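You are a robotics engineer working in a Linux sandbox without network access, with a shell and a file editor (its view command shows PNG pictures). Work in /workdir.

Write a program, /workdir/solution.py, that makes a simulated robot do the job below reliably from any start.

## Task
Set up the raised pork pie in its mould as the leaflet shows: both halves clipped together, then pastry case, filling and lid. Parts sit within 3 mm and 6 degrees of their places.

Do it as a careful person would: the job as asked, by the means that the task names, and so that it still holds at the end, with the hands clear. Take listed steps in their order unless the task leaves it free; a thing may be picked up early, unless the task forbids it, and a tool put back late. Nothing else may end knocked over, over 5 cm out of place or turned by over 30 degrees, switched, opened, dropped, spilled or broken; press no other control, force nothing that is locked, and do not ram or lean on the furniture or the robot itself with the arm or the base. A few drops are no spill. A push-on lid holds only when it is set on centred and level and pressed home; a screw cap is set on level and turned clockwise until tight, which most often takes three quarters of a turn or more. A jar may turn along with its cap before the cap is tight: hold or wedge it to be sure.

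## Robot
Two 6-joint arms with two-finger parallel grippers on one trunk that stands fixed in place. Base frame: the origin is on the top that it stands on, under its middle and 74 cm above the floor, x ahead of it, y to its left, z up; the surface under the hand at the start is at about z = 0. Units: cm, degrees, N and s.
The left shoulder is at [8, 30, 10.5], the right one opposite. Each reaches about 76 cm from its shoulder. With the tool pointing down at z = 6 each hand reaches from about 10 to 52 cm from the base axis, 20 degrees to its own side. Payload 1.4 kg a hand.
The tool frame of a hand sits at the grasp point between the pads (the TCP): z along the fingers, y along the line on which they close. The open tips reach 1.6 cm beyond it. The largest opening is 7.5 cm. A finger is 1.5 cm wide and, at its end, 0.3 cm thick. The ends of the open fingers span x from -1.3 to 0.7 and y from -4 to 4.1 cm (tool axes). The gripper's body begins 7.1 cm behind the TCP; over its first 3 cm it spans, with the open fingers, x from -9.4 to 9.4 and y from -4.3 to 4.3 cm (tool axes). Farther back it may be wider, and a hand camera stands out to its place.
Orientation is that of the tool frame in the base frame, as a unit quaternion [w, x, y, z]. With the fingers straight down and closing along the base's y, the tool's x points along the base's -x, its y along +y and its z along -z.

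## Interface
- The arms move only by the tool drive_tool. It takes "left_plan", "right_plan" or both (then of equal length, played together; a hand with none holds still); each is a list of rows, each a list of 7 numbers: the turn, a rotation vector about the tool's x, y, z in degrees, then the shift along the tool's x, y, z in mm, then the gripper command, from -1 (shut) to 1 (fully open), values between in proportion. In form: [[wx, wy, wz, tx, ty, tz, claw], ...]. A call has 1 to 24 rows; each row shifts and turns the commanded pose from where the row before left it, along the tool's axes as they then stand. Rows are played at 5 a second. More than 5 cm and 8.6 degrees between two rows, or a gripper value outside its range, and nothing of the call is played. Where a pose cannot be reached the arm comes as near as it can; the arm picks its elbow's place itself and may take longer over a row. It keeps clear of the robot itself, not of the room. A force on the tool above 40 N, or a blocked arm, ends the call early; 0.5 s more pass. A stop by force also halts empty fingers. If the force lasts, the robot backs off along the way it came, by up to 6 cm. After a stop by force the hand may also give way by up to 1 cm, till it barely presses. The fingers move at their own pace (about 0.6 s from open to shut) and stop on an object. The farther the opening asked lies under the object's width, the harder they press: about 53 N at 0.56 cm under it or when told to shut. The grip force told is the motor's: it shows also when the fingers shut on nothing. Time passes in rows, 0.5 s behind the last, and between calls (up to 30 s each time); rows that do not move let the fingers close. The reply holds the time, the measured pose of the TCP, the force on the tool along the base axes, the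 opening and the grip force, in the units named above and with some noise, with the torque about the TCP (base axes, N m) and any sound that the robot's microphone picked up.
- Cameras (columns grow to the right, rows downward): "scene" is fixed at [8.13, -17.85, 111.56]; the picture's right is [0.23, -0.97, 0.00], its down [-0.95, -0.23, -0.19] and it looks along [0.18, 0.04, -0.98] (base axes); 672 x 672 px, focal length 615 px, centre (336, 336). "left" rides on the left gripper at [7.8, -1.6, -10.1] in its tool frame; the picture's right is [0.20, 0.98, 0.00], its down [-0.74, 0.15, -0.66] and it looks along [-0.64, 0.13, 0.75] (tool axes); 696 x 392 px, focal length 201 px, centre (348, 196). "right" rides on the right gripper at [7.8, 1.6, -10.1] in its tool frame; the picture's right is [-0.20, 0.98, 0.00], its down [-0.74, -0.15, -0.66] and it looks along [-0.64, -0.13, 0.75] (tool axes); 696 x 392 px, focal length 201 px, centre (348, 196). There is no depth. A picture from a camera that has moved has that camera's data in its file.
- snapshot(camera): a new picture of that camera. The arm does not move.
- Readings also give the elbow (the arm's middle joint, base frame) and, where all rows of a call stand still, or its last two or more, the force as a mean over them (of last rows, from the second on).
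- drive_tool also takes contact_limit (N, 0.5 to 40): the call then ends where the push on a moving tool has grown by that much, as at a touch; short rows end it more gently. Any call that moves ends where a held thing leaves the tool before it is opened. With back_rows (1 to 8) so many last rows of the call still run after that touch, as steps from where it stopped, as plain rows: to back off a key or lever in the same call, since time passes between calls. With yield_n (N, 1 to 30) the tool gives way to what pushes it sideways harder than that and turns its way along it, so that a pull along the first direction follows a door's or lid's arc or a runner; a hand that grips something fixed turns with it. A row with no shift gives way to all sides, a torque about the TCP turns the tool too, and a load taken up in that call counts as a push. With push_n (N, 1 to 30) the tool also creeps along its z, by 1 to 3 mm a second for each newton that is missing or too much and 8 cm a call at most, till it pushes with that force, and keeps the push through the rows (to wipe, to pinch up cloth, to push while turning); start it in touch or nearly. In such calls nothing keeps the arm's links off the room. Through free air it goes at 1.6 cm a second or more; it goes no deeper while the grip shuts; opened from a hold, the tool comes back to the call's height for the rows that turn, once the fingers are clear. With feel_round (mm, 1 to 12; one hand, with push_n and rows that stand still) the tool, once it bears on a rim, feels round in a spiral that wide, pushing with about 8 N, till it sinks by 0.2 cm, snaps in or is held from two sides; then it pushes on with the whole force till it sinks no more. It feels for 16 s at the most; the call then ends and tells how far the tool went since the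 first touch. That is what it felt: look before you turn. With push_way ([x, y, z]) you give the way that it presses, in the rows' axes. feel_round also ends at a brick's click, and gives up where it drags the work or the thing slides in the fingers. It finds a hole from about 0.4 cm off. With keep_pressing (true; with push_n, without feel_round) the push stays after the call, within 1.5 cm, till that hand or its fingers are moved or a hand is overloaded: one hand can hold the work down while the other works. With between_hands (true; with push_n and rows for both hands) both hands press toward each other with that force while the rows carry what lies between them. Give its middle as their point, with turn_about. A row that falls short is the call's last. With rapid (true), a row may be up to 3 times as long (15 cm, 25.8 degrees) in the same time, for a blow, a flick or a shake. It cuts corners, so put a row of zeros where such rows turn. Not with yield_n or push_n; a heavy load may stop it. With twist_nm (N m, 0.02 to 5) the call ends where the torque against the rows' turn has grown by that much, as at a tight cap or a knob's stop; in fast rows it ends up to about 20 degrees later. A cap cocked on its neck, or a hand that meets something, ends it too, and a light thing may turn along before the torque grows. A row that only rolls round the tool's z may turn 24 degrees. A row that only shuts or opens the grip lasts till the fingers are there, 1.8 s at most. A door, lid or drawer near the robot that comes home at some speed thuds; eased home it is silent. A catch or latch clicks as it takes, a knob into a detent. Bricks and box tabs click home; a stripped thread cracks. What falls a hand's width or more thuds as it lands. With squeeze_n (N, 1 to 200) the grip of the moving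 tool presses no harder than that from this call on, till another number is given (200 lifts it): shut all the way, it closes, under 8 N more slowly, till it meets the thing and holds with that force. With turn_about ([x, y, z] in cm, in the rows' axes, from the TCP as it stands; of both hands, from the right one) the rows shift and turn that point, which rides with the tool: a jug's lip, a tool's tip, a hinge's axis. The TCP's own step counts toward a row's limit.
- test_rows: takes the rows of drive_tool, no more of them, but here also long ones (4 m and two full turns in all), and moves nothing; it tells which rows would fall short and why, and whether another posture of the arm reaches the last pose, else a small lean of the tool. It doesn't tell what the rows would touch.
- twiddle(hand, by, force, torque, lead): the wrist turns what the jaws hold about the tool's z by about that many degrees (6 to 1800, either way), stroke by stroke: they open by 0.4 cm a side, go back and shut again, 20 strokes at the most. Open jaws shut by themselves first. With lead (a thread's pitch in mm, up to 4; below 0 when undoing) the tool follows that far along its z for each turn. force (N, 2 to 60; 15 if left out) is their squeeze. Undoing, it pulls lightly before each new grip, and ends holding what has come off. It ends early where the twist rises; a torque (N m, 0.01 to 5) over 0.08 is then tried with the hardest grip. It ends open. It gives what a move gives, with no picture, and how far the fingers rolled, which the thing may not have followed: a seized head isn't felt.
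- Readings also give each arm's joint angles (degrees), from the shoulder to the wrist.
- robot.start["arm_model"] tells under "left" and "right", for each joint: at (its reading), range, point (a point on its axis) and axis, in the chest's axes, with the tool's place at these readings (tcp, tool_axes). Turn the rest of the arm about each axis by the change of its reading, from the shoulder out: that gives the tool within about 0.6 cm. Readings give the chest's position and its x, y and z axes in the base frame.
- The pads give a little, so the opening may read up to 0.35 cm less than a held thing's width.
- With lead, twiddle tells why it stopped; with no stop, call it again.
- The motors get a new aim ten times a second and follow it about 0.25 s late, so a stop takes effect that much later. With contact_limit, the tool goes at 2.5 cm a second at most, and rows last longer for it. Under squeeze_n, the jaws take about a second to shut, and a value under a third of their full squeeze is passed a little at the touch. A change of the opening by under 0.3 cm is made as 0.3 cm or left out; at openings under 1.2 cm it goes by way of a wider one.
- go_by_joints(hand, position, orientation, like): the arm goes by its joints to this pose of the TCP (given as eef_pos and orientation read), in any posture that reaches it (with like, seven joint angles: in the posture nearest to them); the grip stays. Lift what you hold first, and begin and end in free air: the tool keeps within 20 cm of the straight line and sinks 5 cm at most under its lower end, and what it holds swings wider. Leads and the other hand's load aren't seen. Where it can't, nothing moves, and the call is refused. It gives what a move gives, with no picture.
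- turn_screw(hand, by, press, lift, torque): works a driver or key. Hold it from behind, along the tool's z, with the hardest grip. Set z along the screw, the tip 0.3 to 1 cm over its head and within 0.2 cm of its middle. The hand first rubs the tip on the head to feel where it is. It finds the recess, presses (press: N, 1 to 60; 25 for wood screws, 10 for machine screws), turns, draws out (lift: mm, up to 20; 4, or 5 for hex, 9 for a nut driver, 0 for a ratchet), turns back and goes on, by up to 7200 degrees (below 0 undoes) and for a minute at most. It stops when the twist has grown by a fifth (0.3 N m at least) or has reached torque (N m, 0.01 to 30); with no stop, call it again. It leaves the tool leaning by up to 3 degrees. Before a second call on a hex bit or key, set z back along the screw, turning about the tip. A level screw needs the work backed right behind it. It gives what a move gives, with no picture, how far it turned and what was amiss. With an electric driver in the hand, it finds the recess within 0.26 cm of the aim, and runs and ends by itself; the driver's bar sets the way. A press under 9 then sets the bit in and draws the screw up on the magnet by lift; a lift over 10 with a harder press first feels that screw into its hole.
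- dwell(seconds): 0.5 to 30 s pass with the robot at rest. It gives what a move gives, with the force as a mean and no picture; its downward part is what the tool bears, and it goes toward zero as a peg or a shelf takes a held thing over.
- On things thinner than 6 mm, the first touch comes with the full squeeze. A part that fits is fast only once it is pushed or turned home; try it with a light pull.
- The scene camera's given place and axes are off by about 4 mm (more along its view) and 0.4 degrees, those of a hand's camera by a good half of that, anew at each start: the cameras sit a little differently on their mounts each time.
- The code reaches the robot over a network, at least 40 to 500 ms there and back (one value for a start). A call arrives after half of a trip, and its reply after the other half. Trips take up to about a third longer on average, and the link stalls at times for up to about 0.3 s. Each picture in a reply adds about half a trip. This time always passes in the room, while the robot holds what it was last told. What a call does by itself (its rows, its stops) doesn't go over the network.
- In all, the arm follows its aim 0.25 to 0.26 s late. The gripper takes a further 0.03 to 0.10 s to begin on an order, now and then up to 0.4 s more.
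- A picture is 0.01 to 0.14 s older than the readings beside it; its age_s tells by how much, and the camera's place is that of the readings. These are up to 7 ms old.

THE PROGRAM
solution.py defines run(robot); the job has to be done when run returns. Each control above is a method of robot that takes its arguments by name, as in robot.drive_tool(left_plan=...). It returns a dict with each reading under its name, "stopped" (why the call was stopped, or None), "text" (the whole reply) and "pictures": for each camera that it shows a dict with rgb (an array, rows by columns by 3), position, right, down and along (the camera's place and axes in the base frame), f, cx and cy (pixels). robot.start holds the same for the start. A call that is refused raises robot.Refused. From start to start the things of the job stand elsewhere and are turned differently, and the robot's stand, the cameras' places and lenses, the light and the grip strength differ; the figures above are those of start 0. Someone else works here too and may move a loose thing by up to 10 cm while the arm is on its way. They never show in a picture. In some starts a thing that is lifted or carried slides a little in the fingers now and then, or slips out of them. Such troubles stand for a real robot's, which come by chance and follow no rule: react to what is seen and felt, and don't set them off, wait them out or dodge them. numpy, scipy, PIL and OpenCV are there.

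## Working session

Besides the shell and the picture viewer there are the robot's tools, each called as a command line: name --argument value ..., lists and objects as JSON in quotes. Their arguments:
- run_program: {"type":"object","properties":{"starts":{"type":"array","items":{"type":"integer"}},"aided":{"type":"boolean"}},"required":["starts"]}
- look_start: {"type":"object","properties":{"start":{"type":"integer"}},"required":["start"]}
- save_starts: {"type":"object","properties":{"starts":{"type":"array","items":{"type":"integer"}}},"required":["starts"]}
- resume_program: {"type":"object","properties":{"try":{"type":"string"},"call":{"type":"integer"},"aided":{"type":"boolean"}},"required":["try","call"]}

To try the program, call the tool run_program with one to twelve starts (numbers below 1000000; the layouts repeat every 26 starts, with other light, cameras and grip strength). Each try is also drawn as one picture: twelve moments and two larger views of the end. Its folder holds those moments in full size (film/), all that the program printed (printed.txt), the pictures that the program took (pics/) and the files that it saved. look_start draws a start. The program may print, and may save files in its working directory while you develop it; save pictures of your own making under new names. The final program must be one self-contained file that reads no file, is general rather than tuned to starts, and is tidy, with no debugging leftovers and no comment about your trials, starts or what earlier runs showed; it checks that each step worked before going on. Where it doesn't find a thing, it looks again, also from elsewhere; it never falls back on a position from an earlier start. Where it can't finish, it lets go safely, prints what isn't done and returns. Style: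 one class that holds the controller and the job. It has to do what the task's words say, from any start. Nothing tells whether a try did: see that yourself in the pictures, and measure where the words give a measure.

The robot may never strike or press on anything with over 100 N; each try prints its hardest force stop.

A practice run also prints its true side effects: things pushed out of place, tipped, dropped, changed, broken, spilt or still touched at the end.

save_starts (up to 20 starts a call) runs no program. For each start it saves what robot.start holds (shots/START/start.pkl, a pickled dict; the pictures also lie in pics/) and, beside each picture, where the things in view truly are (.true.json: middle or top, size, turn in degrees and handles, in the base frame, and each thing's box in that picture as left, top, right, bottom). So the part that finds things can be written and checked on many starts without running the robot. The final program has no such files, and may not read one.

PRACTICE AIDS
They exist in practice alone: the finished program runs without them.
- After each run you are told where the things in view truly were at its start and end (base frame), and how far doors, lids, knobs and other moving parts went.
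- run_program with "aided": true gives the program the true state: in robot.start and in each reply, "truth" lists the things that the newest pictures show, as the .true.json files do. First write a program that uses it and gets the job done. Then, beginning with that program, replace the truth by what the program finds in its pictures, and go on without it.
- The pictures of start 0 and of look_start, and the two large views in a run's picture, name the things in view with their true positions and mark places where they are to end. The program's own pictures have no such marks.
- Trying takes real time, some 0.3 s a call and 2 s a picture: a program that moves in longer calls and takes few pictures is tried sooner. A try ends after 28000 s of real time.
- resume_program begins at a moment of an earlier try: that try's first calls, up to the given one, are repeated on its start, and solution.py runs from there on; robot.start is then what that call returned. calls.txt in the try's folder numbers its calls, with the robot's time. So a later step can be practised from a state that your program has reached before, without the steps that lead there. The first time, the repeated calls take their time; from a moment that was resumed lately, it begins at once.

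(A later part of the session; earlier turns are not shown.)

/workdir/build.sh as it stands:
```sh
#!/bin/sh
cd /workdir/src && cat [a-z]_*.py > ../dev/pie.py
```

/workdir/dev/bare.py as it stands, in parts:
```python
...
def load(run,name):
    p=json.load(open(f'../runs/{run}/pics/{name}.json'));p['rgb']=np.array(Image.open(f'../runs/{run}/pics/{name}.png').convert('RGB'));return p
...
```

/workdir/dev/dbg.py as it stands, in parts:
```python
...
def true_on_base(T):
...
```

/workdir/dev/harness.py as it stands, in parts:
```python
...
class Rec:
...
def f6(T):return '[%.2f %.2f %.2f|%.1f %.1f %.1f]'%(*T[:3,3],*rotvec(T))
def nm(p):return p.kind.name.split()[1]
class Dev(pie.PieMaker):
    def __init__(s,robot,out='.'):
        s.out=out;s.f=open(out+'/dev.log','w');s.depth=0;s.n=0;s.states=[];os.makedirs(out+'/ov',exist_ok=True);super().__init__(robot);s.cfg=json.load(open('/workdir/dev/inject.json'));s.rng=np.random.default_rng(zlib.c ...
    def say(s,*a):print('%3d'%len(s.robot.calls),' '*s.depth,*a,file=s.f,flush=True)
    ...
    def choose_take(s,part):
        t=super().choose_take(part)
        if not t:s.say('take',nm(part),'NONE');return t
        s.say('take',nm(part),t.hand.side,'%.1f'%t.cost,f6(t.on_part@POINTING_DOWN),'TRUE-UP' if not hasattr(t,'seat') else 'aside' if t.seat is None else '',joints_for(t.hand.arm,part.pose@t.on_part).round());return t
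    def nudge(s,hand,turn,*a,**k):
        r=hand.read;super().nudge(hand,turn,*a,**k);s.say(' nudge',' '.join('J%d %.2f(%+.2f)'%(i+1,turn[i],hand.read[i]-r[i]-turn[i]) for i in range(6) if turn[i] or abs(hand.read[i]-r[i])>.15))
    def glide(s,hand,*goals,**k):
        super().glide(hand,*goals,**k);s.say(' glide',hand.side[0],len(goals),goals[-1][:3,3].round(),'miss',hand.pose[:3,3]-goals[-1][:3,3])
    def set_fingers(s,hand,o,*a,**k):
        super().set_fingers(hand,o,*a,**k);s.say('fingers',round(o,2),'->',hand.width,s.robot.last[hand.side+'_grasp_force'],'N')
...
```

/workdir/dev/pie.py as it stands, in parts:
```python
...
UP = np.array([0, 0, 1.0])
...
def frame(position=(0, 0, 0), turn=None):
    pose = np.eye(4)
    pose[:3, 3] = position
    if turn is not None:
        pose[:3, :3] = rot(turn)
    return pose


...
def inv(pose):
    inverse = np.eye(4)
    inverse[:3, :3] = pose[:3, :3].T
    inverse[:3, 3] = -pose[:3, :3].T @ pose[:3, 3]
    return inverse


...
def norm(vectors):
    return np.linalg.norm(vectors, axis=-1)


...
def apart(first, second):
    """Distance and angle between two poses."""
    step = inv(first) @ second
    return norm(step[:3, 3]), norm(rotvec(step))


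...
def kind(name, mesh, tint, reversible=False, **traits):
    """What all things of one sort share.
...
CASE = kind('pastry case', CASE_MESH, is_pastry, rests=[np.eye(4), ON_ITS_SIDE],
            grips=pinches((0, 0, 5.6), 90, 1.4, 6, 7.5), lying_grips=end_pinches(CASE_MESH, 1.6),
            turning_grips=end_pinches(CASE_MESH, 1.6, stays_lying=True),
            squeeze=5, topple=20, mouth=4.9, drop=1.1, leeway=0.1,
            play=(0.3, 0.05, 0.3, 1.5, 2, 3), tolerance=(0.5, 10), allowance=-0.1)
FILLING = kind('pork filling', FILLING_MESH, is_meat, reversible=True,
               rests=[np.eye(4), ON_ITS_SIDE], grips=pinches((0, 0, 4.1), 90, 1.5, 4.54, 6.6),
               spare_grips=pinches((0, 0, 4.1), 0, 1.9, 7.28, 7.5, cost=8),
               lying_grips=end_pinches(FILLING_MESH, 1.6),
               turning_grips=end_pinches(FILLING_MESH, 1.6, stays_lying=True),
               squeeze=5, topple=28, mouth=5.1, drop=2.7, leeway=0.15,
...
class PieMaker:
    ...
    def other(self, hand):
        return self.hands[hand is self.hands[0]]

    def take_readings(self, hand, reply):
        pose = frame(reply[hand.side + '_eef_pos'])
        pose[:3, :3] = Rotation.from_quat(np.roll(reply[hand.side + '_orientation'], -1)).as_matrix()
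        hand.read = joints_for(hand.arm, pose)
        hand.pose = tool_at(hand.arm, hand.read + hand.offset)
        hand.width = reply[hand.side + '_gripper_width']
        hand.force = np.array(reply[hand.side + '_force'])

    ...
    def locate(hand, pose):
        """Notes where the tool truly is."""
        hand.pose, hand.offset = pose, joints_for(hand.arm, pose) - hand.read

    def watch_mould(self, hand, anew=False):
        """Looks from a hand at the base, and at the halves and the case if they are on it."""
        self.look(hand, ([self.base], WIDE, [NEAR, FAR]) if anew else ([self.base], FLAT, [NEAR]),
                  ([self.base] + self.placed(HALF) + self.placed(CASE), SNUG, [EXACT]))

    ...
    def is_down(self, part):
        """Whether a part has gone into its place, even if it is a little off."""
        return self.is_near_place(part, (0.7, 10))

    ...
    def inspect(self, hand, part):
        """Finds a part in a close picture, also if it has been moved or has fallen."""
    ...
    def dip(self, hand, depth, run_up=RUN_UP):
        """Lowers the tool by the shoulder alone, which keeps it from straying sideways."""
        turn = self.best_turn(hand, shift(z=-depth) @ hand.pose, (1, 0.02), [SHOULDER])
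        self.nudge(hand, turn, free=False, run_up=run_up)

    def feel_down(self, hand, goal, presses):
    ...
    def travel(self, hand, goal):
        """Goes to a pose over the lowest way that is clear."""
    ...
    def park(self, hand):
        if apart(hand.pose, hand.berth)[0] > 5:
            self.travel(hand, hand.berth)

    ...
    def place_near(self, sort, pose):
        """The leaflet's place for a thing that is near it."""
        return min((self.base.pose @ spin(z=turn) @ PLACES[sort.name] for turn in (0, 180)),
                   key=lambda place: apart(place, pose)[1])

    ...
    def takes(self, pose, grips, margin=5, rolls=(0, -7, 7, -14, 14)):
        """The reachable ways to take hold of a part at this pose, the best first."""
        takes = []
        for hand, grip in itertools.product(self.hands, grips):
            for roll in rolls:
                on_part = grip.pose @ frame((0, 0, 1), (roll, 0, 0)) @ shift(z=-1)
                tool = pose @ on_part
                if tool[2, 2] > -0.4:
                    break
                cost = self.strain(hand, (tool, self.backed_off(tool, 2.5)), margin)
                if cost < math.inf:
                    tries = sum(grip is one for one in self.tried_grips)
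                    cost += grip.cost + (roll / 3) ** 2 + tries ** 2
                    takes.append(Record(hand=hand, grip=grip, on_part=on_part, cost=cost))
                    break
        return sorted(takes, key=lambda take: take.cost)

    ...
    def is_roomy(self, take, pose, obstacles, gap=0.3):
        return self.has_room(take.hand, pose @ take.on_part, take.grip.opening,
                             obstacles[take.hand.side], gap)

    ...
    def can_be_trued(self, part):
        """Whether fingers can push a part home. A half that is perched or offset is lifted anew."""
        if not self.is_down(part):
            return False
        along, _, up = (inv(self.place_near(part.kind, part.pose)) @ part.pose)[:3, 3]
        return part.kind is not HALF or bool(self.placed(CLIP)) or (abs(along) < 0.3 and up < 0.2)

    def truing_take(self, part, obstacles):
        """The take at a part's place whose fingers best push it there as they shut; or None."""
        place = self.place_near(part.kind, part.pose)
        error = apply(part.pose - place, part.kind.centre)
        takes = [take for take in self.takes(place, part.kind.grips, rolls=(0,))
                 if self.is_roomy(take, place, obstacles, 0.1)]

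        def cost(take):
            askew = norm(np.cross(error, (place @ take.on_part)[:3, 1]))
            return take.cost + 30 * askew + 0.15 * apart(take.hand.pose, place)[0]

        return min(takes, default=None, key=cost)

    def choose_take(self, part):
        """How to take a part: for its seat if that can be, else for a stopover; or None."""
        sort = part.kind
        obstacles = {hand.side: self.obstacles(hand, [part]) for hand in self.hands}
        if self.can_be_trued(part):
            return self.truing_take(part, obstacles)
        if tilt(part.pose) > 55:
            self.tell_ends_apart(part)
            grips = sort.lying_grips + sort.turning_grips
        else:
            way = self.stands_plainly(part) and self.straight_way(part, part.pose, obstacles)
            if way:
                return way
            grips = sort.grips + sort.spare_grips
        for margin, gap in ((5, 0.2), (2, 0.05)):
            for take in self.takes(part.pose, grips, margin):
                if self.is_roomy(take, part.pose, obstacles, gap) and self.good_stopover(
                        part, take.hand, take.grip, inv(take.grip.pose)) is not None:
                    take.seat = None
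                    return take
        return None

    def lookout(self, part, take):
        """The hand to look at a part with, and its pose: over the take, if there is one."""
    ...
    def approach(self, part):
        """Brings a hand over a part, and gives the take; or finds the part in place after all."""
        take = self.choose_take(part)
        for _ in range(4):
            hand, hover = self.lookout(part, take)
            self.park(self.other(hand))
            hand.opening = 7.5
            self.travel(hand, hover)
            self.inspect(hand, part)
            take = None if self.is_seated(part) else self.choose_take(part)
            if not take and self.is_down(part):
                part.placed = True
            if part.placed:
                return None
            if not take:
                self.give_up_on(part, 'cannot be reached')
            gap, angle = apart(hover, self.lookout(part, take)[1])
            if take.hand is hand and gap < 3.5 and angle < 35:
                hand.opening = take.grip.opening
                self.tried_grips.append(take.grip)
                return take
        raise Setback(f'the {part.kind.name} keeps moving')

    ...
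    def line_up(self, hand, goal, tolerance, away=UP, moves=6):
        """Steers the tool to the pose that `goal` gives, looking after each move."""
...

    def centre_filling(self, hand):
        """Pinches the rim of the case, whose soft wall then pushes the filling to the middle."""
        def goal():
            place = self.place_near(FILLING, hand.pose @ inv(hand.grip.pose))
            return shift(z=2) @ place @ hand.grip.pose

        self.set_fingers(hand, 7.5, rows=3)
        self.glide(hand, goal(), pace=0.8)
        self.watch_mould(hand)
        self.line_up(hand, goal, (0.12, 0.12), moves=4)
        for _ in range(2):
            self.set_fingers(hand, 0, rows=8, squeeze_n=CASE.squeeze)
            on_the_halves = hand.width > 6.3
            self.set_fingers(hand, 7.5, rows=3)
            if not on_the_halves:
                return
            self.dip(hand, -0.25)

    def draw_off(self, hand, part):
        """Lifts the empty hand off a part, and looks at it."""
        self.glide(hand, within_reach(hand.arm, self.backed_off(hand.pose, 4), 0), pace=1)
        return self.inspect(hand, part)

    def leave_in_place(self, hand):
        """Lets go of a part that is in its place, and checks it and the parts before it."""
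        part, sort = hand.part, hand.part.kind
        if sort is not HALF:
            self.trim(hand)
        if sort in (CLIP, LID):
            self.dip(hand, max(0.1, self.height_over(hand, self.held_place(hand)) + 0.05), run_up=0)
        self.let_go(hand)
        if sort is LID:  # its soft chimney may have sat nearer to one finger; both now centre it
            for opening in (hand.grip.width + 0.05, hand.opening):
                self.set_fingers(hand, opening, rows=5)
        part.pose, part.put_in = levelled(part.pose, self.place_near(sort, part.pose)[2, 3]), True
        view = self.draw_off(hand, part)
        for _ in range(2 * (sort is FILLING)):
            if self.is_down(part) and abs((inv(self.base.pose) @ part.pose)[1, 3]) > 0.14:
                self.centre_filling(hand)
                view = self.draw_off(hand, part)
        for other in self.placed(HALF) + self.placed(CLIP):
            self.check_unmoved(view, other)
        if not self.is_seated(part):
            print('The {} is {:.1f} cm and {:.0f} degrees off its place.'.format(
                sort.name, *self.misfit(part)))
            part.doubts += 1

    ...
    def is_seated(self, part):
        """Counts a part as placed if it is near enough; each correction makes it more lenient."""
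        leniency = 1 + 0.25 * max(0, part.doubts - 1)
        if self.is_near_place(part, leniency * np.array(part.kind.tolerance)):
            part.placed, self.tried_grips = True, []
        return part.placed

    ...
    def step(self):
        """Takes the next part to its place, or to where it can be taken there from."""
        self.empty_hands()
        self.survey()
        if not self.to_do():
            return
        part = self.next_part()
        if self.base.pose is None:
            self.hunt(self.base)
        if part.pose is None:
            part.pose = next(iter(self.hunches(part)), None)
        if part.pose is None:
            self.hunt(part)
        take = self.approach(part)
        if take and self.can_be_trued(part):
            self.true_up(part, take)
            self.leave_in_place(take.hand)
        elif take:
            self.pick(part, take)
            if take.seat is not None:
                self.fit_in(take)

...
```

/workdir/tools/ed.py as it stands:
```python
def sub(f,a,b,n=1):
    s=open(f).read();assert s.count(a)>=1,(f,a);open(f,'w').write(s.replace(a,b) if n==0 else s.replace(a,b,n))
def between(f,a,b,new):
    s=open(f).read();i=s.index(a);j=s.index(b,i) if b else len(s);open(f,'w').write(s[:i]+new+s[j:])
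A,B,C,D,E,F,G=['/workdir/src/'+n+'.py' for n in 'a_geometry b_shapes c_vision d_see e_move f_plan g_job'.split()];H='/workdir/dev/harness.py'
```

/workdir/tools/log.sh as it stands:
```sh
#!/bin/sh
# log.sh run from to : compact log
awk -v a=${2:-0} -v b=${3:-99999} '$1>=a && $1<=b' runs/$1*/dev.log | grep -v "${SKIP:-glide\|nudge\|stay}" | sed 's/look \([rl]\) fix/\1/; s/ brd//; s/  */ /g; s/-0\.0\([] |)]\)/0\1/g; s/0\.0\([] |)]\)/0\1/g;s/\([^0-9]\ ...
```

View /workdir/runs/043_start1016/film.png

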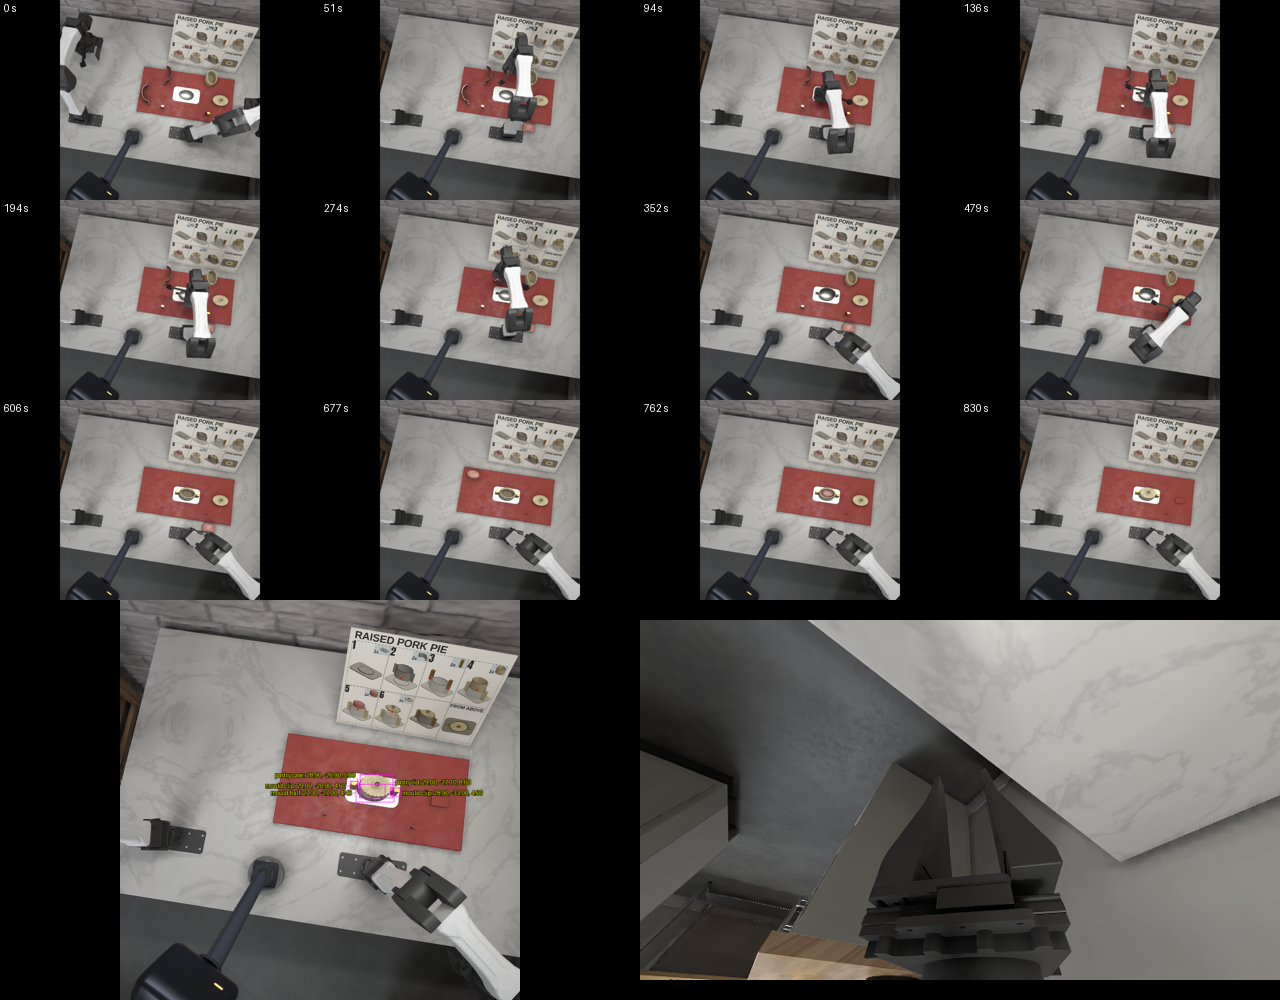

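```bash
cd /workdir; cp dev/pie.py /workdir/fallback_043.py; ls runs/043_start1016 runs/043_start1016/pics | head -30; sed -n 1,140p runs/043_start1016/calls.txt | cut -c1-110 | awk '{printf "%s | ", $0} END {print ""}' | cut -c1-5000
```

```text
runs/043_start1016:
calls.txt
film
film.png
pics
printed.txt
solution.py

runs/043_start1016/pics:
000_left.json
000_left.png
000_right.json
000_right.png
000_scene.json
000_scene.png
001_scene.json
001_scene.png
008_scene.json
008_scene.png
009_scene.json
009_scene.png
013_right.json
013_right.png
016_right.json
016_right.png
018_right.json
018_right.png
021_right.json
021_right.png
025_right.json
1 0.1 s snapshot | 2 6.0 s drive_tool | 3 10.1 s drive_tool | 4 15.5 s drive_tool | 5 17.9 s drive_tool | 6 18.0 s snapshot | 7 18.6 s snapshot | 8 51.0 s drive_tool | 9 55.2 s drive_tool | 10 55.3 s snapshot | 11 61.9 s drive_tool | 12 62.0 s snapshot | 13 65.4 s drive_tool | 14 65.5 s snapshot | 15 68.5 s drive_tool | 16 68.6 s snapshot | 17 71.2 s drive_tool | 18 74.4 s drive_tool | 19 74.5 s snapshot | 20 80.5 s drive_tool | 21 85.9 s drive_tool | 22 87.3 s drive_tool | 23 87.4 s snapshot | 24 89.9 s drive_tool | 25 90.0 s snapshot | 26 94.5 s drive_tool | 27 94.6 s snapshot | 28 97.9 s drive_tool | 29 100.5 s drive_tool | 30 103.3 s drive_tool | 31 103.4 s snapshot | 32 106.1 s drive_tool | 33 107.5 s drive_tool | 34 111.2 s drive_tool | 35 111.3 s snapshot | 36 117.0 s drive_tool | 37 122.4 s drive_tool | 38 126.0 s drive_tool | 39 126.1 s snapshot | 40 126.5 s test_rows | 41 132.0 s drive_tool | 42 135.7 s drive_tool | 43 135.8 s snapshot | 44 136.5 s test_rows | 45 142.0 s drive_tool | 46 145.6 s drive_tool | 47 145.7 s snapshot | 48 146.4 s test_rows | 49 151.9 s drive_tool | 50 155.7 s drive_tool | 51 155.8 s snapshot | 52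 156.6 s test_rows | 53 162.0 s drive_tool | 54 165.4 s drive_tool | 55 165.6 s snapshot | 56 166.2 s test_rows | 57 169.8 s drive_tool | 58 175.3 s drive_tool | 59 180.8 s drive_tool | 60 184.1 s drive_tool | 61 184.2 s snapshot | 62 184.6 s test_rows | 63 190.0 s drive_tool | 64 193.7 s drive_tool | 65 193.8 s snapshot | 66 194.5 s test_rows | 67 199.9 s drive_tool | 68 203.3 s drive_tool | 69 203.4 s snapshot | 70 204.2 s test_rows | 71 209.8 s drive_tool | 72 213.6 s drive_tool | 73 213.7 s snapshot | 74 214.5 s test_rows | 75 220.0 s drive_tool | 76 223.8 s drive_tool | 77 223.9 s snapshot | 78 224.6 s test_rows | 79 228.2 s drive_tool | 80 233.6 s drive_tool | 81 239.1 s drive_tool | 82 241.9 s drive_tool | 83 242.0 s snapshot | 84 247.6 s drive_tool | 85 251.8 s drive_tool | 86 251.9 s snapshot | 87 258.5 s drive_tool | 88 258.6 s snapshot | 89 261.8 s drive_tool | 90 262.1 s snapshot | 91 262.3 s snapshot | 92 264.9 s drive_tool | 93 268.1 s drive_tool | 94 268.2 s snapshot | 95 273.9 s drive_tool | 96 276.9 s drive_tool | 97 277.0 s snapshot | 98 281.6 s drive_tool | 99 281.8 s snapshot | 100 285.3 s drive_tool | 101 285.4 s snapshot | 102 288.8 s drive_tool | 103 291.2 s drive_tool | 104 293.9 s drive_tool | 105 296.7 s drive_tool | 106 296.8 s snapshot | 107 299.7 s drive_tool | 108 299.8 s snapshot | 109 302.6 s drive_tool | 110 304.0 s drive_tool | 111 307.6 s drive_tool | 112 307.8 s snapshot | 113 315.0 s drive_tool | 114 320.4 s drive_tool | 115 323.9 s drive_tool | 116 324.0 s snapshot | 117 329.9 s drive_tool | 118 335.3 s drive_tool | 119 337.9 s drive_tool | 120 338.0 s snapshot | 121 343.8 s drive_tool | 122 349.2 s drive_tool | 123 351.6 s drive_tool | 124 351.7 s snapshot | 125 357.4 s drive_tool | 126 362.9 s drive_tool | 127 367.7 s drive_tool |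 128 367.8 s snapshot | 129 371.4 s drive_tool | 130 371.5 s snapshot | 131 374.8 s drive_tool | 132 374.9 s snapshot | 133 377.9 s drive_tool | 134 380.5 s drive_tool | 135 380.6 s snapshot | 136 383.2 s drive_tool | 137 386.4 s drive_tool | 138 386.5 s snapshot | 139 392.5 s drive_tool | 140 397.9 s drive_tool | 
```

```bash
cd /workdir; ls runs/043_start1016/pics/*_right.png | sed -n 8,26p | xargs -n1 basename | tr '\n' ' '; cat tools/mont.py; cd runs/043_start1016/pics; L=$(ls *_right.png | sed -n 10,25p); python3 - $L <<'EOF'
import sys,cv2,numpy as np,json
ims=[]
for f in sys.argv[1:]:
    im=cv2.imread(f);im=cv2.resize(im,None,fx=.6,fy=.6,interpolation=cv2.INTER_AREA);cv2.putText(im,f[:3],(5,20),0,.6,(0,255,255),2);ims.append(im)
    j=json.load(open(f[:-4]+'.json'));print(f,np.round(j['position'],1))
cv2.imwrite('/tmp/m.jpg',np.vstack([np.hstack(ims[i:i+4]) for i in range(0,16,4)]))
EOF
```

```text
033_right.png 036_right.png 041_right.png 046_right.png 057_right.png 062_right.png 067_right.png 072_right.png 083_right.png 088_right.png 093_right.png 098_right.png 108_right.png 111_right.png 113_right.png 114_right.png 117_right.png 121_right.png 123_right.png import sys
from PIL import Image, ImageDraw
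out=sys.argv[1];cols=int(sys.argv[2]);sc=float(sys.argv[3]);fs=sys.argv[4:]
ims=[Image.open(f).convert('RGB') for f in fs]
W=int(max(i.width for i in ims)*sc);H=int(max(i.height for i in ims)*sc)
S=Image.new('RGB',(W*cols,H*((len(ims)+cols-1)//cols)))
for i,(f,im) in enumerate(zip(fs,ims)):
    c=im.resize((int(im.width*sc),int(im.height*sc)),Image.LANCZOS)
    ImageDraw.Draw(c).text((5,5),f.split('/')[-1],fill=(255,255,0),font_size=16)
    S.paste(c,((i%cols)*W,(i//cols)*H))
S.save(out)
041_right.png [ 23.6 -36.6  15.6]
046_right.png [ 23.6 -36.6  19.5]
057_right.png [ 27.4 -16.6  21.4]
062_right.png [ 20.5 -34.2  20.9]
067_right.png [ 27.4 -17.   21.3]
072_right.png [ 20.5 -34.1  20.9]
083_right.png [ 27.4 -16.9  21.2]
088_right.png [ 20.4 -34.1  20.9]
093_right.png [ 27.3 -16.9  21.1]
098_right.png [ 20.7 -34.2  20.9]
108_right.png [ 28.6 -13.8  20.7]
111_right.png [ 28.9 -13.9  17.4]
113_right.png [ 28.9 -13.9  14.4]
114_right.png [ 28.9 -13.9  14.4]
117_right.png [ 28.8 -13.8  17.1]
121_right.png [ 30.1 -36.5  21.6]
```

View /tmp/m.jpg

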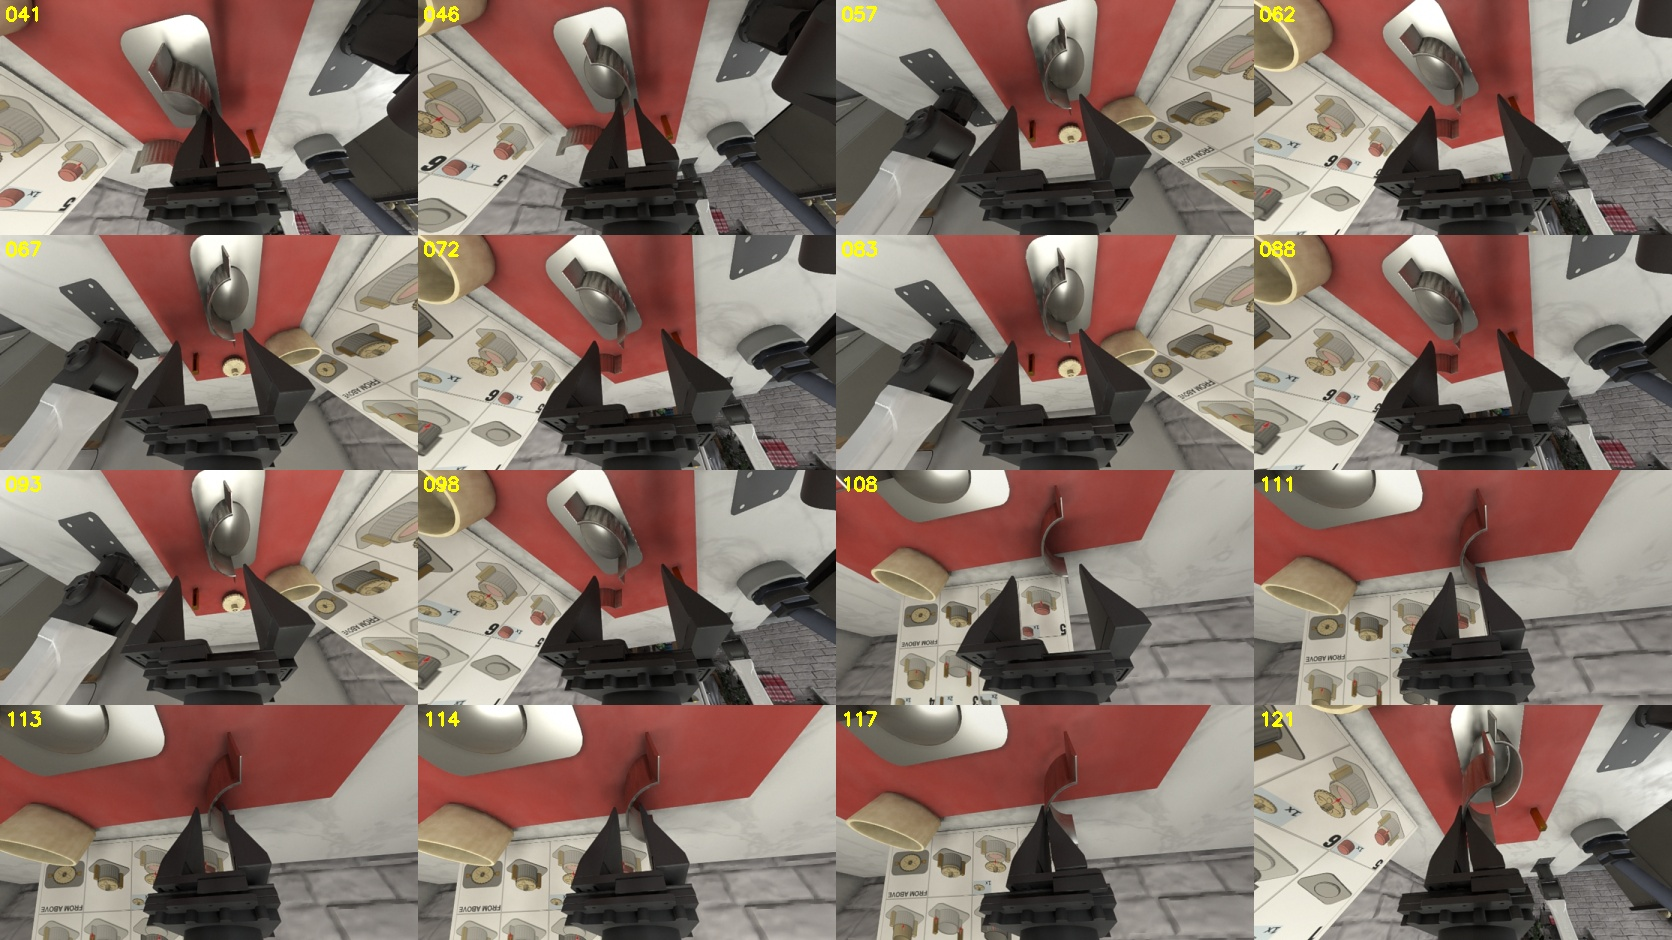

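```bash
cd /workdir; PYTHONPATH=tools python3 - <<'EOF'
from ed import *
sub(G,'''        for _ in range(4):
            hand, hover = self.lookout(part, take)
            self.park(self.other(hand))
            hand.opening = 7.5
            self.travel(hand, hover)
            self.inspect(hand, part)
            take = None if self.is_seated(part) else self.choose_take(part)
            if not take and self.is_down(part):
''','''        for looks in range(4):
            (hand, hover), before = self.lookout(part, take), part.pose
            self.park(self.other(hand))
            hand.opening = 7.5
            self.travel(hand, hover)
            self.inspect(hand, part)
            if self.is_seated(part):
                return None
            if looks < 2 or np.dot(apart(before, part.pose), (1, 0.1)) > 1:
                take = self.choose_take(part)
            if not take and self.is_down(part):
''')
sub(G,'''                part.placed = True
            if part.placed:
                return None
            if not take:
''','''                part.placed = True
                return None
            if not take:
''')
sub(G,"        if take and self.can_be_trued(part):\n","        if take and take.truing:\n")
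sub(F,"takes.append(Record(hand=hand, grip=grip, on_part=on_part, cost=cost))","takes.append(Record(hand=hand, grip=grip, on_part=on_part, cost=cost,\n                                        seat=None, truing=False))")
sub(F,'''                    take.seat = None
                    return take
''','''                    return take
''')
sub(F,'''        takes = [take for take in self.takes(place, part.kind.grips, rolls=(0,))
                 if self.is_roomy(take, place, obstacles, 0.1)]

        def cost(take):
            askew = norm(np.cross(error, (place @ take.on_part)[:3, 1]))
            return take.cost + 30 * askew + 0.15 * apart(take.hand.pose, place)[0]

        return min(takes, default=None, key=cost)
''','''
        def cost(take):
            askew = norm(np.cross(error, (place @ take.on_part)[:3, 1]))
            return take.cost + 30 * askew + 0.15 * apart(take.hand.pose, place)[0]

        for take in sorted(self.takes(place, part.kind.grips, rolls=(0,)), key=cost):
            if self.is_roomy(take, place, obstacles, 0.1):
                take.truing = True
                return take
        return None
''')
sub(H,"'TRUE-UP' if not hasattr(t,'seat')","'TRUE-UP' if t.truing")
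EOF
./build.sh; W=230 SKIP="stay" tools/log.sh 042_start110 318 335; sed -n 322,331p runs/042_start110/calls.txt; cat dev/dbg.py | head -30
```

```text
318 r .03 .91 held .46 at [-.12 -.04 3.93|.3 -.4 -179.6] e(0 -.2 .2 -1 0/6) Fz-1.5 base .60/.4[-.00 -.04 .2] base .60/.4[-.00 -.04 .2] half .57/.4[.00 -.14 -178.5] half .50/.3[-.05 .16 -.8] case .46/.5[-.07 .02 -178.9]
319 nudge J2 -.38(+.42) J6 .00(-.19)
320 r .05 .91 held .46 at [-.18 .03 3.98|.1 .1 -179.3] e(0 -.1 .2 -0 0/6) Fz-2.3 base .58/.4[.03 -.03 .1] base .58/.4[.03 -.03 .1] half .56/.4[.00 -.14 -178.4] half .50/.3[-.05 .16 -.9] case .47/.5[-.09 .03 -178.9]
321 nudge J2 -.32(+.40)
322 r .10 .90 held .48 at [-.15 .02 3.94|.1 0 -179.2] e(0 -.2 .2 -0 0/6) Fz-1.5 base .58/.4[.03 -.03 .2] base .58/.4[.03 -.03 .2] half .54/.4[.00 -.14 -178.5] half .48/.3[-.05 .17 -1.0] case .46/.5[-.10 .03 -179.0]
323 nudge J1 .00(-.17) J2 -.37(+.34)
324 r .07 .90 held .46 at [-.15 -.01 3.93|.1 -.4 -179.3] e(0 -.1 .3 -0 0/6) Fz-1.2 base .56/.4[.08 -.01 .1] base .56/.4[.08 -.01 .1] half .54/.4[.00 -.14 -178.4] half .51/.3[-.05 .18 -1.0] case .45/.5[-.10 .03 -179.0]
325 nudge J2 -.39(+.28)
326 r .04 .92 held .44 at [-.16 .02 3.98|0 -.1 -179.3] e(0 -.1 .2 -0 0/6) Fz-1.4 base .60/.4[.08 -.02 .1] base .60/.4[.08 -.02 .1] half .56/.4[-.00 -.14 -178.4] half .50/.3[-.06 .18 -1.1] case .47/.5[-.10 .03 -179.1]
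327 fingers 5.74 -> 5.68 0 N
328 glide r 1 [34. 2. 14.] miss [.32 .32 .34]
329 r .17 .91 base .73/.2[.08 .00 -.3] e(0 -.1 -.2 -0 0/0)
329 inspect filling .87 [-.50 .05 2.65|0 0 -178.3] e(0 .2 0 -0 0/0)
329 unmoved half s.57 [-.13 -.13 .30|0 0 -178.0]
329 unmoved half s.54 [-.14 .20 .30|.1 0 -1.6]
329 unmoved clip s.48 [5.90 .01 .30|0 0 -.4]
329 unmoved clip s.72 [-6.24 -.02 .30|0 -.2 178.3]
329 SEATED filling True s.57 .58 2.0 [-.58 .04 1.20|0 .2 -178.0] TRUE hal(-.1 -.05 0 -1/0) hal(-.1 .15 0 -1/0) cli(.05 -.1 0 -1/0) cli(-.05 .1 0 -1/0) cas(-.2 .1 0 1/0) fil(-.4 0 .1 2/0)
331 glide r 2 [ 1. -57. 17.] miss [-.2 -.48 .06]
332 stock
332 take lid right 2.1 [.25 -.43 3.20|20.9 -12.1 118.6] [ 24. -1. 122. 39. -2. -5.]
334 glide r 3 [ 33. -18. 12.] miss [-.28 -.12 .18]
335 r .17 .89
335 inspect lid .56 [19.95 -.51 2.30|0 0 -.2] e(0 0 0 -0 0/0)
335 take lid right 2.1 [.25 -.43 3.20|20.9 -12.1 118.6] [ 24. -1. 121. 39. -2. -5.]
322 881.4 s snapshot
323 884.6 s drive_tool
324 885.0 s snapshot
325 888.2 s drive_tool
326 888.5 s snapshot
327 890.5 s drive_tool
328 894.4 s drive_tool
329 894.7 s snapshot
330 901.2 s drive_tool
331 905.6 s drive_tool
from pie import *
from PIL import Image
np.set_printoptions(precision=2,suppress=True,linewidth=200)
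def draw(v,items,sc=2,box=None,text=''):
    im=cv2.resize(np.clip(v.image,0,255).astype(np.uint8),None,fx=sc,fy=sc,interpolation=cv2.INTER_CUBIC)
    for m,T,*col in items:
        P,D=outline(v,m,T,2.5);P=apply(T,P);P=P[in_sight(v,P,[(a,b) for a,b,*_ in items if b is not T])]
        for q in (pixels_of(v,apply(inv(v.pose),P))+.5)*sc-.5:
            cv2.circle(im,(int(round(q[0]*16)),int(round(q[1]*16))),10 if sc<4 else 18,col[0] if col else (0,255,0),-1,cv2.LINE_AA,4)
    if box is not None: im=np.ascontiguousarray(im[int(box[1]*sc):int(box[3]*sc),int(box[0]*sc):int(box[2]*sc)])
    if text:cv2.putText(im,text,(4,18),0,.6,(0,0,0),4);cv2.putText(im,text,(4,18),0,.6,(255,255,0),1)
    return im
def sheet(ims,cols,out):
    H=max(i.shape[0] for i in ims);W=max(i.shape[1] for i in ims)
    S=np.zeros((H*((len(ims)+cols-1)//cols),W*cols,3),np.uint8)
    for k,i in enumerate(ims):S[k//cols*H:k//cols*H+i.shape[0],k%cols*W:k%cols*W+i.shape[1]]=i
    Image.fromarray(S).save(out)
def vs_truth(m,part,things,rel=True):
    """position error (cm, board-relative), yaw error, (tilt, true tilt)"""
    b=[t for t in things if 'board' in t['name']]
    A=frame((*b[0]['centre'][:2],0),(0,0,b[0]['yaw']))@inv(m.board) if b else np.eye(4)
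    b=[t for t in things if 'base' in t['name']]
    if rel and b and part.kind is not BASE and m.base.pose is not None and norm((part.pose-m.base.pose)[:2,3])<9:
        A=frame((*b[0]['centre'][:2],1.5),(0,0,b[0]['yaw']))@inv(m.base.pose)
    P=A@part.pose;mid=part.kind.mesh.middle.copy()
    if part.kind is LID:mid[2]=1.4
    c=apply(P,mid);ts=[t for t in things if t['name']==part.kind.name]
    if not ts:return None
    t=min(ts,key=lambda t:norm(c-t['centre']));per=360 if part.kind in(HALF,CLIP) and t['tilt']<60 else 180
    return c-t['centre'],(heading(P)-t['yaw']+per/2)%per-per/2,(round(tilt(P)),t['tilt'])
```

```bash
cd /workdir; PYTHONPATH=tools python3 - <<'EOF'
from ed import *
sub(E,"        self.nudge(hand, turn, free=False, run_up=run_up)\n","        self.nudge(hand, turn, free=depth < 0, run_up=run_up)\n")
between(G,"    def centre_filling(","    def draw_off(",'''    def pinch_rim(self, hand, turn):
        """Pinches the rim of the case, whose soft wall then pushes the filling toward the middle."""
        def goal(height=2):
            place = self.place_near(FILLING, hand.pose @ inv(hand.grip.pose))
            return place @ frame(height * UP, turn * UP) @ hand.grip.pose

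        self.set_fingers(hand, 7.5, rows=3)
        for height in (3.3, 2):
            self.glide(hand, goal(height), pace=0.8)
            self.watch_mould(hand)
            self.line_up(hand, lambda: goal(height), (0.15, 0.5 if height > 2 else 0.12), moves=4)
        for _ in range(2):
            self.set_fingers(hand, 0, rows=8, squeeze_n=CASE.squeeze)
            on_the_halves = hand.width > 6.3 + abs(turn) / 35
            self.set_fingers(hand, 7.5, rows=3)
            if not on_the_halves:
                return
            self.dip(hand, -0.25)

''')
sub(G,"self.centre_filling(hand)","self.pinch_rim(hand, 0)")
EOF
./build.sh; cat > dev/x_state.py <<'EOF'
"""dev only: rebuilds the controller's state at a call of an earlier try (for resume_program)."""
import pickle,sys
sys.path.insert(0,'/workdir/dev')
from harness import *
class Shim:
    def __init__(s,robot,start):s.r=robot;s.start=start;s.Refused=robot.Refused
    def __getattr__(s,n):return getattr(s.r,n)
def load(robot,run,call,side):
    start,calls=pickle.load(open(f'/workdir/runs/{run}/calls.pkl','rb'));states=pickle.load(open(f'/workdir/runs/{run}/states.pkl','rb'))
    now=robot.start;m=Dev(Rec(Shim(robot,start)))
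    st=[q for q in states if q['call']<=call+1][-1];m.board=st['board'];todo=list(m.parts)
    for n,pose,placed in st['parts']:
        p=m.base if n=='base' else [p for p in todo if nm(p)==n][0]
        todo=[q for q in todo if q is not p];p.pose,p.placed=pose,placed
    for h in m.hands:
        m.take_readings(h,now);h.aim=h.read.copy();h.opening=h.width
    h=[h for h in m.hands if h.side==side][0];h.mount=inv(st['tool'])@st['cam'];h.mounts=[h.mount[:3,3]]*5;m.locate(h,st['tool']);h.sightings.append((h.read,h.offset,np.zeros(3)))
    g=[q for q in states if q['call']<=call and q['grasp'] is not None and q['held']][-1]
    sort=[p.kind for p in m.parts if nm(p)==g['held'][0]][0];h.grip=min(sort.grips,key=lambda q:sum(apart(inv(q.pose),g['grasp'])))
    return m,h
EOF
cat > solution.py <<'EOF'
import sys
sys.path.insert(0,'/workdir/dev')
from x_state import *
def run(robot):
    m,h=load(robot,'042_start110',328,'right');part=m.parts[5];part.put_in=True
    def rep(t):
        m.say('RESULT',t,f6(inv(m.base.pose)@part.pose),true_on_base(m.robot.truth));print(t,f6(inv(m.base.pose)@part.pose),true_on_base(m.robot.truth))
    m.inspect(h,part);rep('start')
    for turn in (33,-33,0):
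        m.pinch_rim(h,turn);m.draw_off(h,part);rep(turn)
EOF
```

```text
(no output)
```

resume_program --try "042_start110" --call 328 --aided true

```text
start 110: the program ran to its end; ended at 1013 s after 52 calls; force stops 0; side effects: none; picture: runs/044_start110/film.png
truly, at the start (base frame, cm): mould half middle [39.3, 27.6, 4.1], turned 98.0 degrees; mould half middle [47.5, 21.9, 4.1], turned 99.0 degrees; mould clip middle [24.5, 16.0, 4.3], turned -90.0 degrees; mould clip middle [24.5, -10.0, 4.3], turned -90.0 degrees; pastry case middle [45.7, -3.2, 4.3], turned -102.0 degrees; pork filling middle [24.2, -18.5, 3.6], turned -90.0 degrees; pastry lid middle [33.5, -17.0, 3.7], turned -90.0 degrees; mould base middle [34.0, 3.0, 1.9], turned -90.0 degrees; red prep board middle [34.0, 3.0, 1.8], turned -90.0 degrees; pork pie leaflet middle [64.3, -5.4, 13.3], turned -87.0 degrees
truly, at the end (base frame, cm): mould half middle [32.2, 3.1, 4.4], turned 89.0 degrees; mould half middle [35.6, 3.0, 4.4], turned -91.0 degrees; mould clip middle [33.8, -3.2, 4.6], turned -91.0 degrees; mould clip middle [34.0, 9.2, 4.6], turned 89.0 degrees; pastry case middle [33.9, 3.1, 5.0], turned -89.0 degrees; pork filling middle [33.9, 3.1, 4.8], turned -90.0 degrees; pastry lid middle [33.5, -17.0, 3.7], turned -90.0 degrees; mould base middle [34.0, 3.0, 1.9], turned -90.0 degrees; red prep board middle [34.0, 3.0, 1.8], turned -90.0 degrees; pork pie leaflet middle [64.3, -5.4, 13.3], turned -87.0 degrees
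start [-0.60 0.04 1.20|-0.0 0.2 -178.1] hal(-0.1 -0.05 0.0 -1/0) hal(-0.1 0.15 0.0 -1/0) cli(0.05 -0.1 0.0 -1/0) cli(-0.05 0.1 0.0 -1/0) cas(-0.2 0.1 0.0 1/0) fil(-0.4 0 0.1 2/0)
33 [-0.28 -0.09 1.20|0.0 0.0 -178.3] hal(-0.1 -0.05 0.0 -1/0) hal(-0.1 0.15 0.0 -1/0) cli(0.05 -0.1 0.0 -1/0) cli(-0.05 0.1 0.0 -1/0) cas(-0.2 0 0.0 2/0) fil(-0.2 0 0.1 4/0)
-33 [-0.23 0.21 1.20|-0.0 0.2 -177.4] hal(-0.1 -0.05 0.0 -1/0) hal(-0.1 0.05 0.0 -1/0) cli(0.05 -0.1 0.0 -1/0) cli(-0.05 0.1 0.0 -1/0) cas(-0.1 0.1 0.0 1/0) fil(-0.1 0.2 0.1 1/0)
0 [-0.28 -0.08 1.20|-0.0 0.2 -177.6] hal(-0.1 -0.15 0.0 -1/0) hal(0 -0.05 0.0 -1/0) cli(0.05 -0.2 0.0 -1/0) cli(-0.05 0 0.0 -1/0) cas(-0.1 -0.1 0.0 1/0) fil(-0.1 -0.1 0.1 0/0)
```

```bash
cd /workdir; W=170 SKIP="stay" tools/log.sh 044_start110 | cut -c1-150; cd dev; export OMP_NUM_THREADS=1; cat t_seat.py | head -40
```

```text
 1 r .03 .91 base .74/.2[.08 .00 -.3] e(0 -.1 -.2 -0 0/0)
 1 inspect filling .84 [-.52 .05 2.65|0 0 -178.4] e(0 .2 0 -0 0/0)
 1 RESULT start [-.60 .04 1.20|0 .2 -178.1] hal(-.1 -.05 0 -1/0) hal(-.1 .15 0 -1/0) cli(.05 -.1 0 -1/0) cli(-.05 .1 0 -1/0) cas(-.2 .1 0 1/0) fil(-.4
 2 fingers 7.5 -> 7.48 .1 N
 4 glide r 1 [34. 2. 10.] miss [-.05 .08 .19]
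 5 r .06 .91 base .64/.4[-.06 -.07 .1] base .64/.4[-.06 -.07 .1] half .51/.2[.01 -.15 -178.6] half .47/.5[-.02 .19 -1.3] case .64/.7[-.16 .09 -179.0] 
 6 nudge J3 .00(-.16) J4 .00(+.25) J5 -.35(+.07) J6 .00(-.40)
 7 r .05 .91 base .62/.4[-.11 -.07 0] base .62/.4[-.11 -.07 0] half .52/.2[.02 -.17 -178.6] half .52/.5[-.00 .19 -1.3] case .65/.7[-.18 .10 -179.0] e(
 8 glide r 1 [34. 2. 9.] miss [-.15 -.09 -.01]
 9 r .18 .91 base .60/.4[-.05 -.00 -.3] base .60/.4[-.05 -.00 -.3] half .55/.2[.01 -.18 -178.6] half .51/.4[-.01 .17 -1.5] case .59/.8[-.21 .08 -178.9
 10 fingers 0 -> 6.22 5.5 N
 11 fingers 7.5 -> 7.51 .1 N
 12 glide r 1 [34. 2. 13.] miss [.14 .08 .1 ]
 13 r .10 .91 base .79/.3[-.13 -.06 .2] e(-.1 .1 -.2 0 0/0)
 13 inspect filling .91 [-.41 -.15 2.65|0 -.2 -178.1] e(-.1 .1 -.1 -2 0/0)
 13 RESULT 33 [-.28 -.09 1.20|0 0 -178.3] hal(-.1 -.05 0 -1/0) hal(-.1 .15 0 -1/0) cli(.05 -.1 0 -1/0) cli(-.05 .1 0 -1/0) cas(-.2 0 0 2/0) fil(-.2 0 
 14 fingers 7.5 -> 7.51 .1 N
 17 glide r 1 [34. 2. 10.] miss [-.23 -.18 -.45]
 18 r .16 .90 base .73/.5[-.12 .03 -.2] base .73/.5[-.12 .03 -.2] half .48/.6[.01 -.12 -178.6] half .66/.1[-.01 .17 -1.5] case .66/.8[-.20 .06 -178.7]
 19 glide r 1 [34. 2. 10.] miss [-.09 .03 .11]
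 20 r .05 .92 base .74/.4[-.10 .05 -.2] base .74/.4[-.10 .05 -.2] half .51/.6[.00 -.12 -178.7] half .65/.1[-.01 .17 -1.5] case .68/.8[-.20 .03 -178.7]
 21 nudge J1 .00(-.16) J5 .56(-.35)
 22 r .10 .91 base .71/.4[-.08 .06 -.1] base .71/.4[-.08 .06 -.1] half .47/.6[.01 -.11 -178.7] half .61/.1[-.01 .18 -1.4] case .65/.8[-.19 .02 -178.7]
 23 glide r 1 [34. 2. 9.] miss [.04 .01 .41]
 24 r .03 .84 base .73/.5[-.11 .03 -.1] base .73/.5[-.11 .03 -.1] half .47/.6[.01 -.11 -178.7] half .60/.1[-.01 .18 -1.4] case .65/.8[-.18 .02 -178.8]
 25 nudge J2 .62(-.61) J3 .00(+.38) J4 .00(-.24) J5 .00(-.27)
 26 nudge J2 .36(-.34) J3 .00(+.22) J4 .00(-.30) J5 -.30(+.14)
 27 nudge J2 .23(+.18)
 28 r .05 .88 base .74/.5[-.13 .04 -.1] base .74/.5[-.13 .04 -.1] half .49/.6[.01 -.12 -178.7] half .59/.1[-.01 .18 -1.4] case .61/.8[-.20 .01 -178.7]
 29 nudge J2 -.22(+.02) J3 .00(+.19) J4 .00(-.22)
 30 r .05 .88 base .73/.5[-.10 .03 -.2] base .73/.5[-.10 .03 -.2] half .47/.6[.01 -.11 -178.6] half .59/.1[-.01 .18 -1.4] case .61/.8[-.19 .01 -178.8]
 31 fingers 0 -> 6.43 4.5 N
 32 fingers 7.5 -> 7.51 .1 N
 33 glide r 1 [34. 2. 13.] miss [ .02 -.1 -.55]
 34 r .02 .90 base .73/.4[-.09 .07 -.2] e(.1 .1 -.1 -0 0/0)
 34 inspect filling .91 [-.32 .29 2.66|0 0 -177.5] e(0 .1 0 2 0/0)
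 34 RESULT -33 [-.23 .21 1.20|0 .2 -177.4] hal(-.1 -.05 0 -1/0) hal(-.1 .05 0 -1/0) cli(.05 -.1 0 -1/0) cli(-.05 .1 0 -1/0) cas(-.1 .1 0 1/0) fil(-.1 
 35 fingers 7.5 -> 7.51 .1 N
 37 glide r 1 [34. 2. 10.] miss [ .13 -.11 .22]
 38 r .17 .92 base .68/.4[-.04 -.01 0] base .68/.4[-.04 -.01 0] half .54/.4[.00 -.13 -178.6] half .54/.3[-.03 .18 -1.6] case .59/.7[-.17 .09 -179.0] e
 39 nudge J1 .45(-.14) J5 .00(-.31)
 40 r .21 .92 base .67/.4[-.02 -.03 .1] base .67/.4[-.02 -.03 .1] half .56/.4[-.01 -.14 -178.5] half .51/.3[-.04 .17 -1.8] case .63/.7[-.16 .10 -179.1
 41 nudge J2 .48(-.32) J5 -.75(-.07)
 42 r .02 .92 base .66/.4[-.00 -.02 0] base .66/.4[-.00 -.02 0] half .55/.4[-.02 -.14 -178.3] half .52/.3[-.05 .19 -1.8] case .65/.7[-.15 .12 -179.1] 
 43 glide r 1 [34. 2. 9.] miss [-.14 -.08 -.07]
 44 r .07 .92 base .64/.4[.01 -.03 .1] base .64/.4[.01 -.03 .1] half .54/.4[-.02 -.14 -178.4] half .46/.3[-.06 .20 -1.9] case .62/.8[-.16 .12 -179.1] 
 45 nudge J3 .00(+.60) J4 -.34(-.73) J5 .00(+.21)
 46 nudge J1 .00(+.23) J2 -.24(+.02) J4 .00(+.38) J5 -.60(-.08)
 47 nudge J4 -.30(+.27) J5 .61(-.26)
 48 r .03 .92 base .65/.4[.03 -.03 .1] base .65/.4[.03 -.03 .1] half .55/.4[-.02 -.14 -178.3] half .50/.3[-.06 .20 -1.9] case .62/.8[-.16 .12 -179.2] 
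 49 fingers 0 -> 5.78 8.3 N
 50 fingers 7.5 -> 7.48 .1 N
 51 glide r 1 [34. 2. 13.] miss [ .01 -.13 -.46]
 52 r .09 .91 base .68/.4[.03 .01 -.2] e(0 0 -.1 -0 0/0)
 52 inspect filling .91 [-.25 -.06 2.67|0 0 -177.8] e(0 .2 -.1 2 0/0)
 52 RESULT 0 [-.28 -.08 1.20|0 .2 -177.6] hal(-.1 -.15 0 -1/0) hal(0 -.05 0 -1/0) cli(.05 -.2 0 -1/0) cli(-.05 0 0 -1/0) cas(-.1 -.1 0 1/0) fil(-.1 -.
"""seated_fit vs truth on recorded inspect looks"""
import sys,re,time,glob
from rep import *
for d in sorted(sum([glob.glob('../runs/'+a+'*') for a in sys.argv[1:]],[])):
    run=d.split('/')[-1];ins={int(l.split()[0]) for l in open(d+'/dev.log') if ' inspect ' in l}
    for call,m,h,v,T,s in looks(run):
        if call not in ins or not T:continue
        for p in m.standing():
            if p.kind in(HALF,CLIP) and m.is_at_mould(p) and norm((h.pose-m.base.pose)[:2,3])<12:
                m.focus(v,[p]);t=time.time();f=m.seated_fit(v,p);t=time.time()-t
                e=vs_truth(m,Record(kind=p.kind,pose=f.pose),T);e0=vs_truth(m,p,T)
                if e and f.shown>.1:print(run[4:],call,p.kind.name[6:],'s%.2f sh%.1f'%(f.support,f.shown),'err %.2f %.1f'%(norm(e[0]),e[1]),'before %.2f %.1f'%(norm(e0[0]),e0[1]),'mis %.2f %.1f'%m.misfit(Record(kind=p.kind,pose=f.pose)),'%.1fs'%t,'BAD' if norm(e[0])>.3 or abs(e[1])>4 else '',flush=True)
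```

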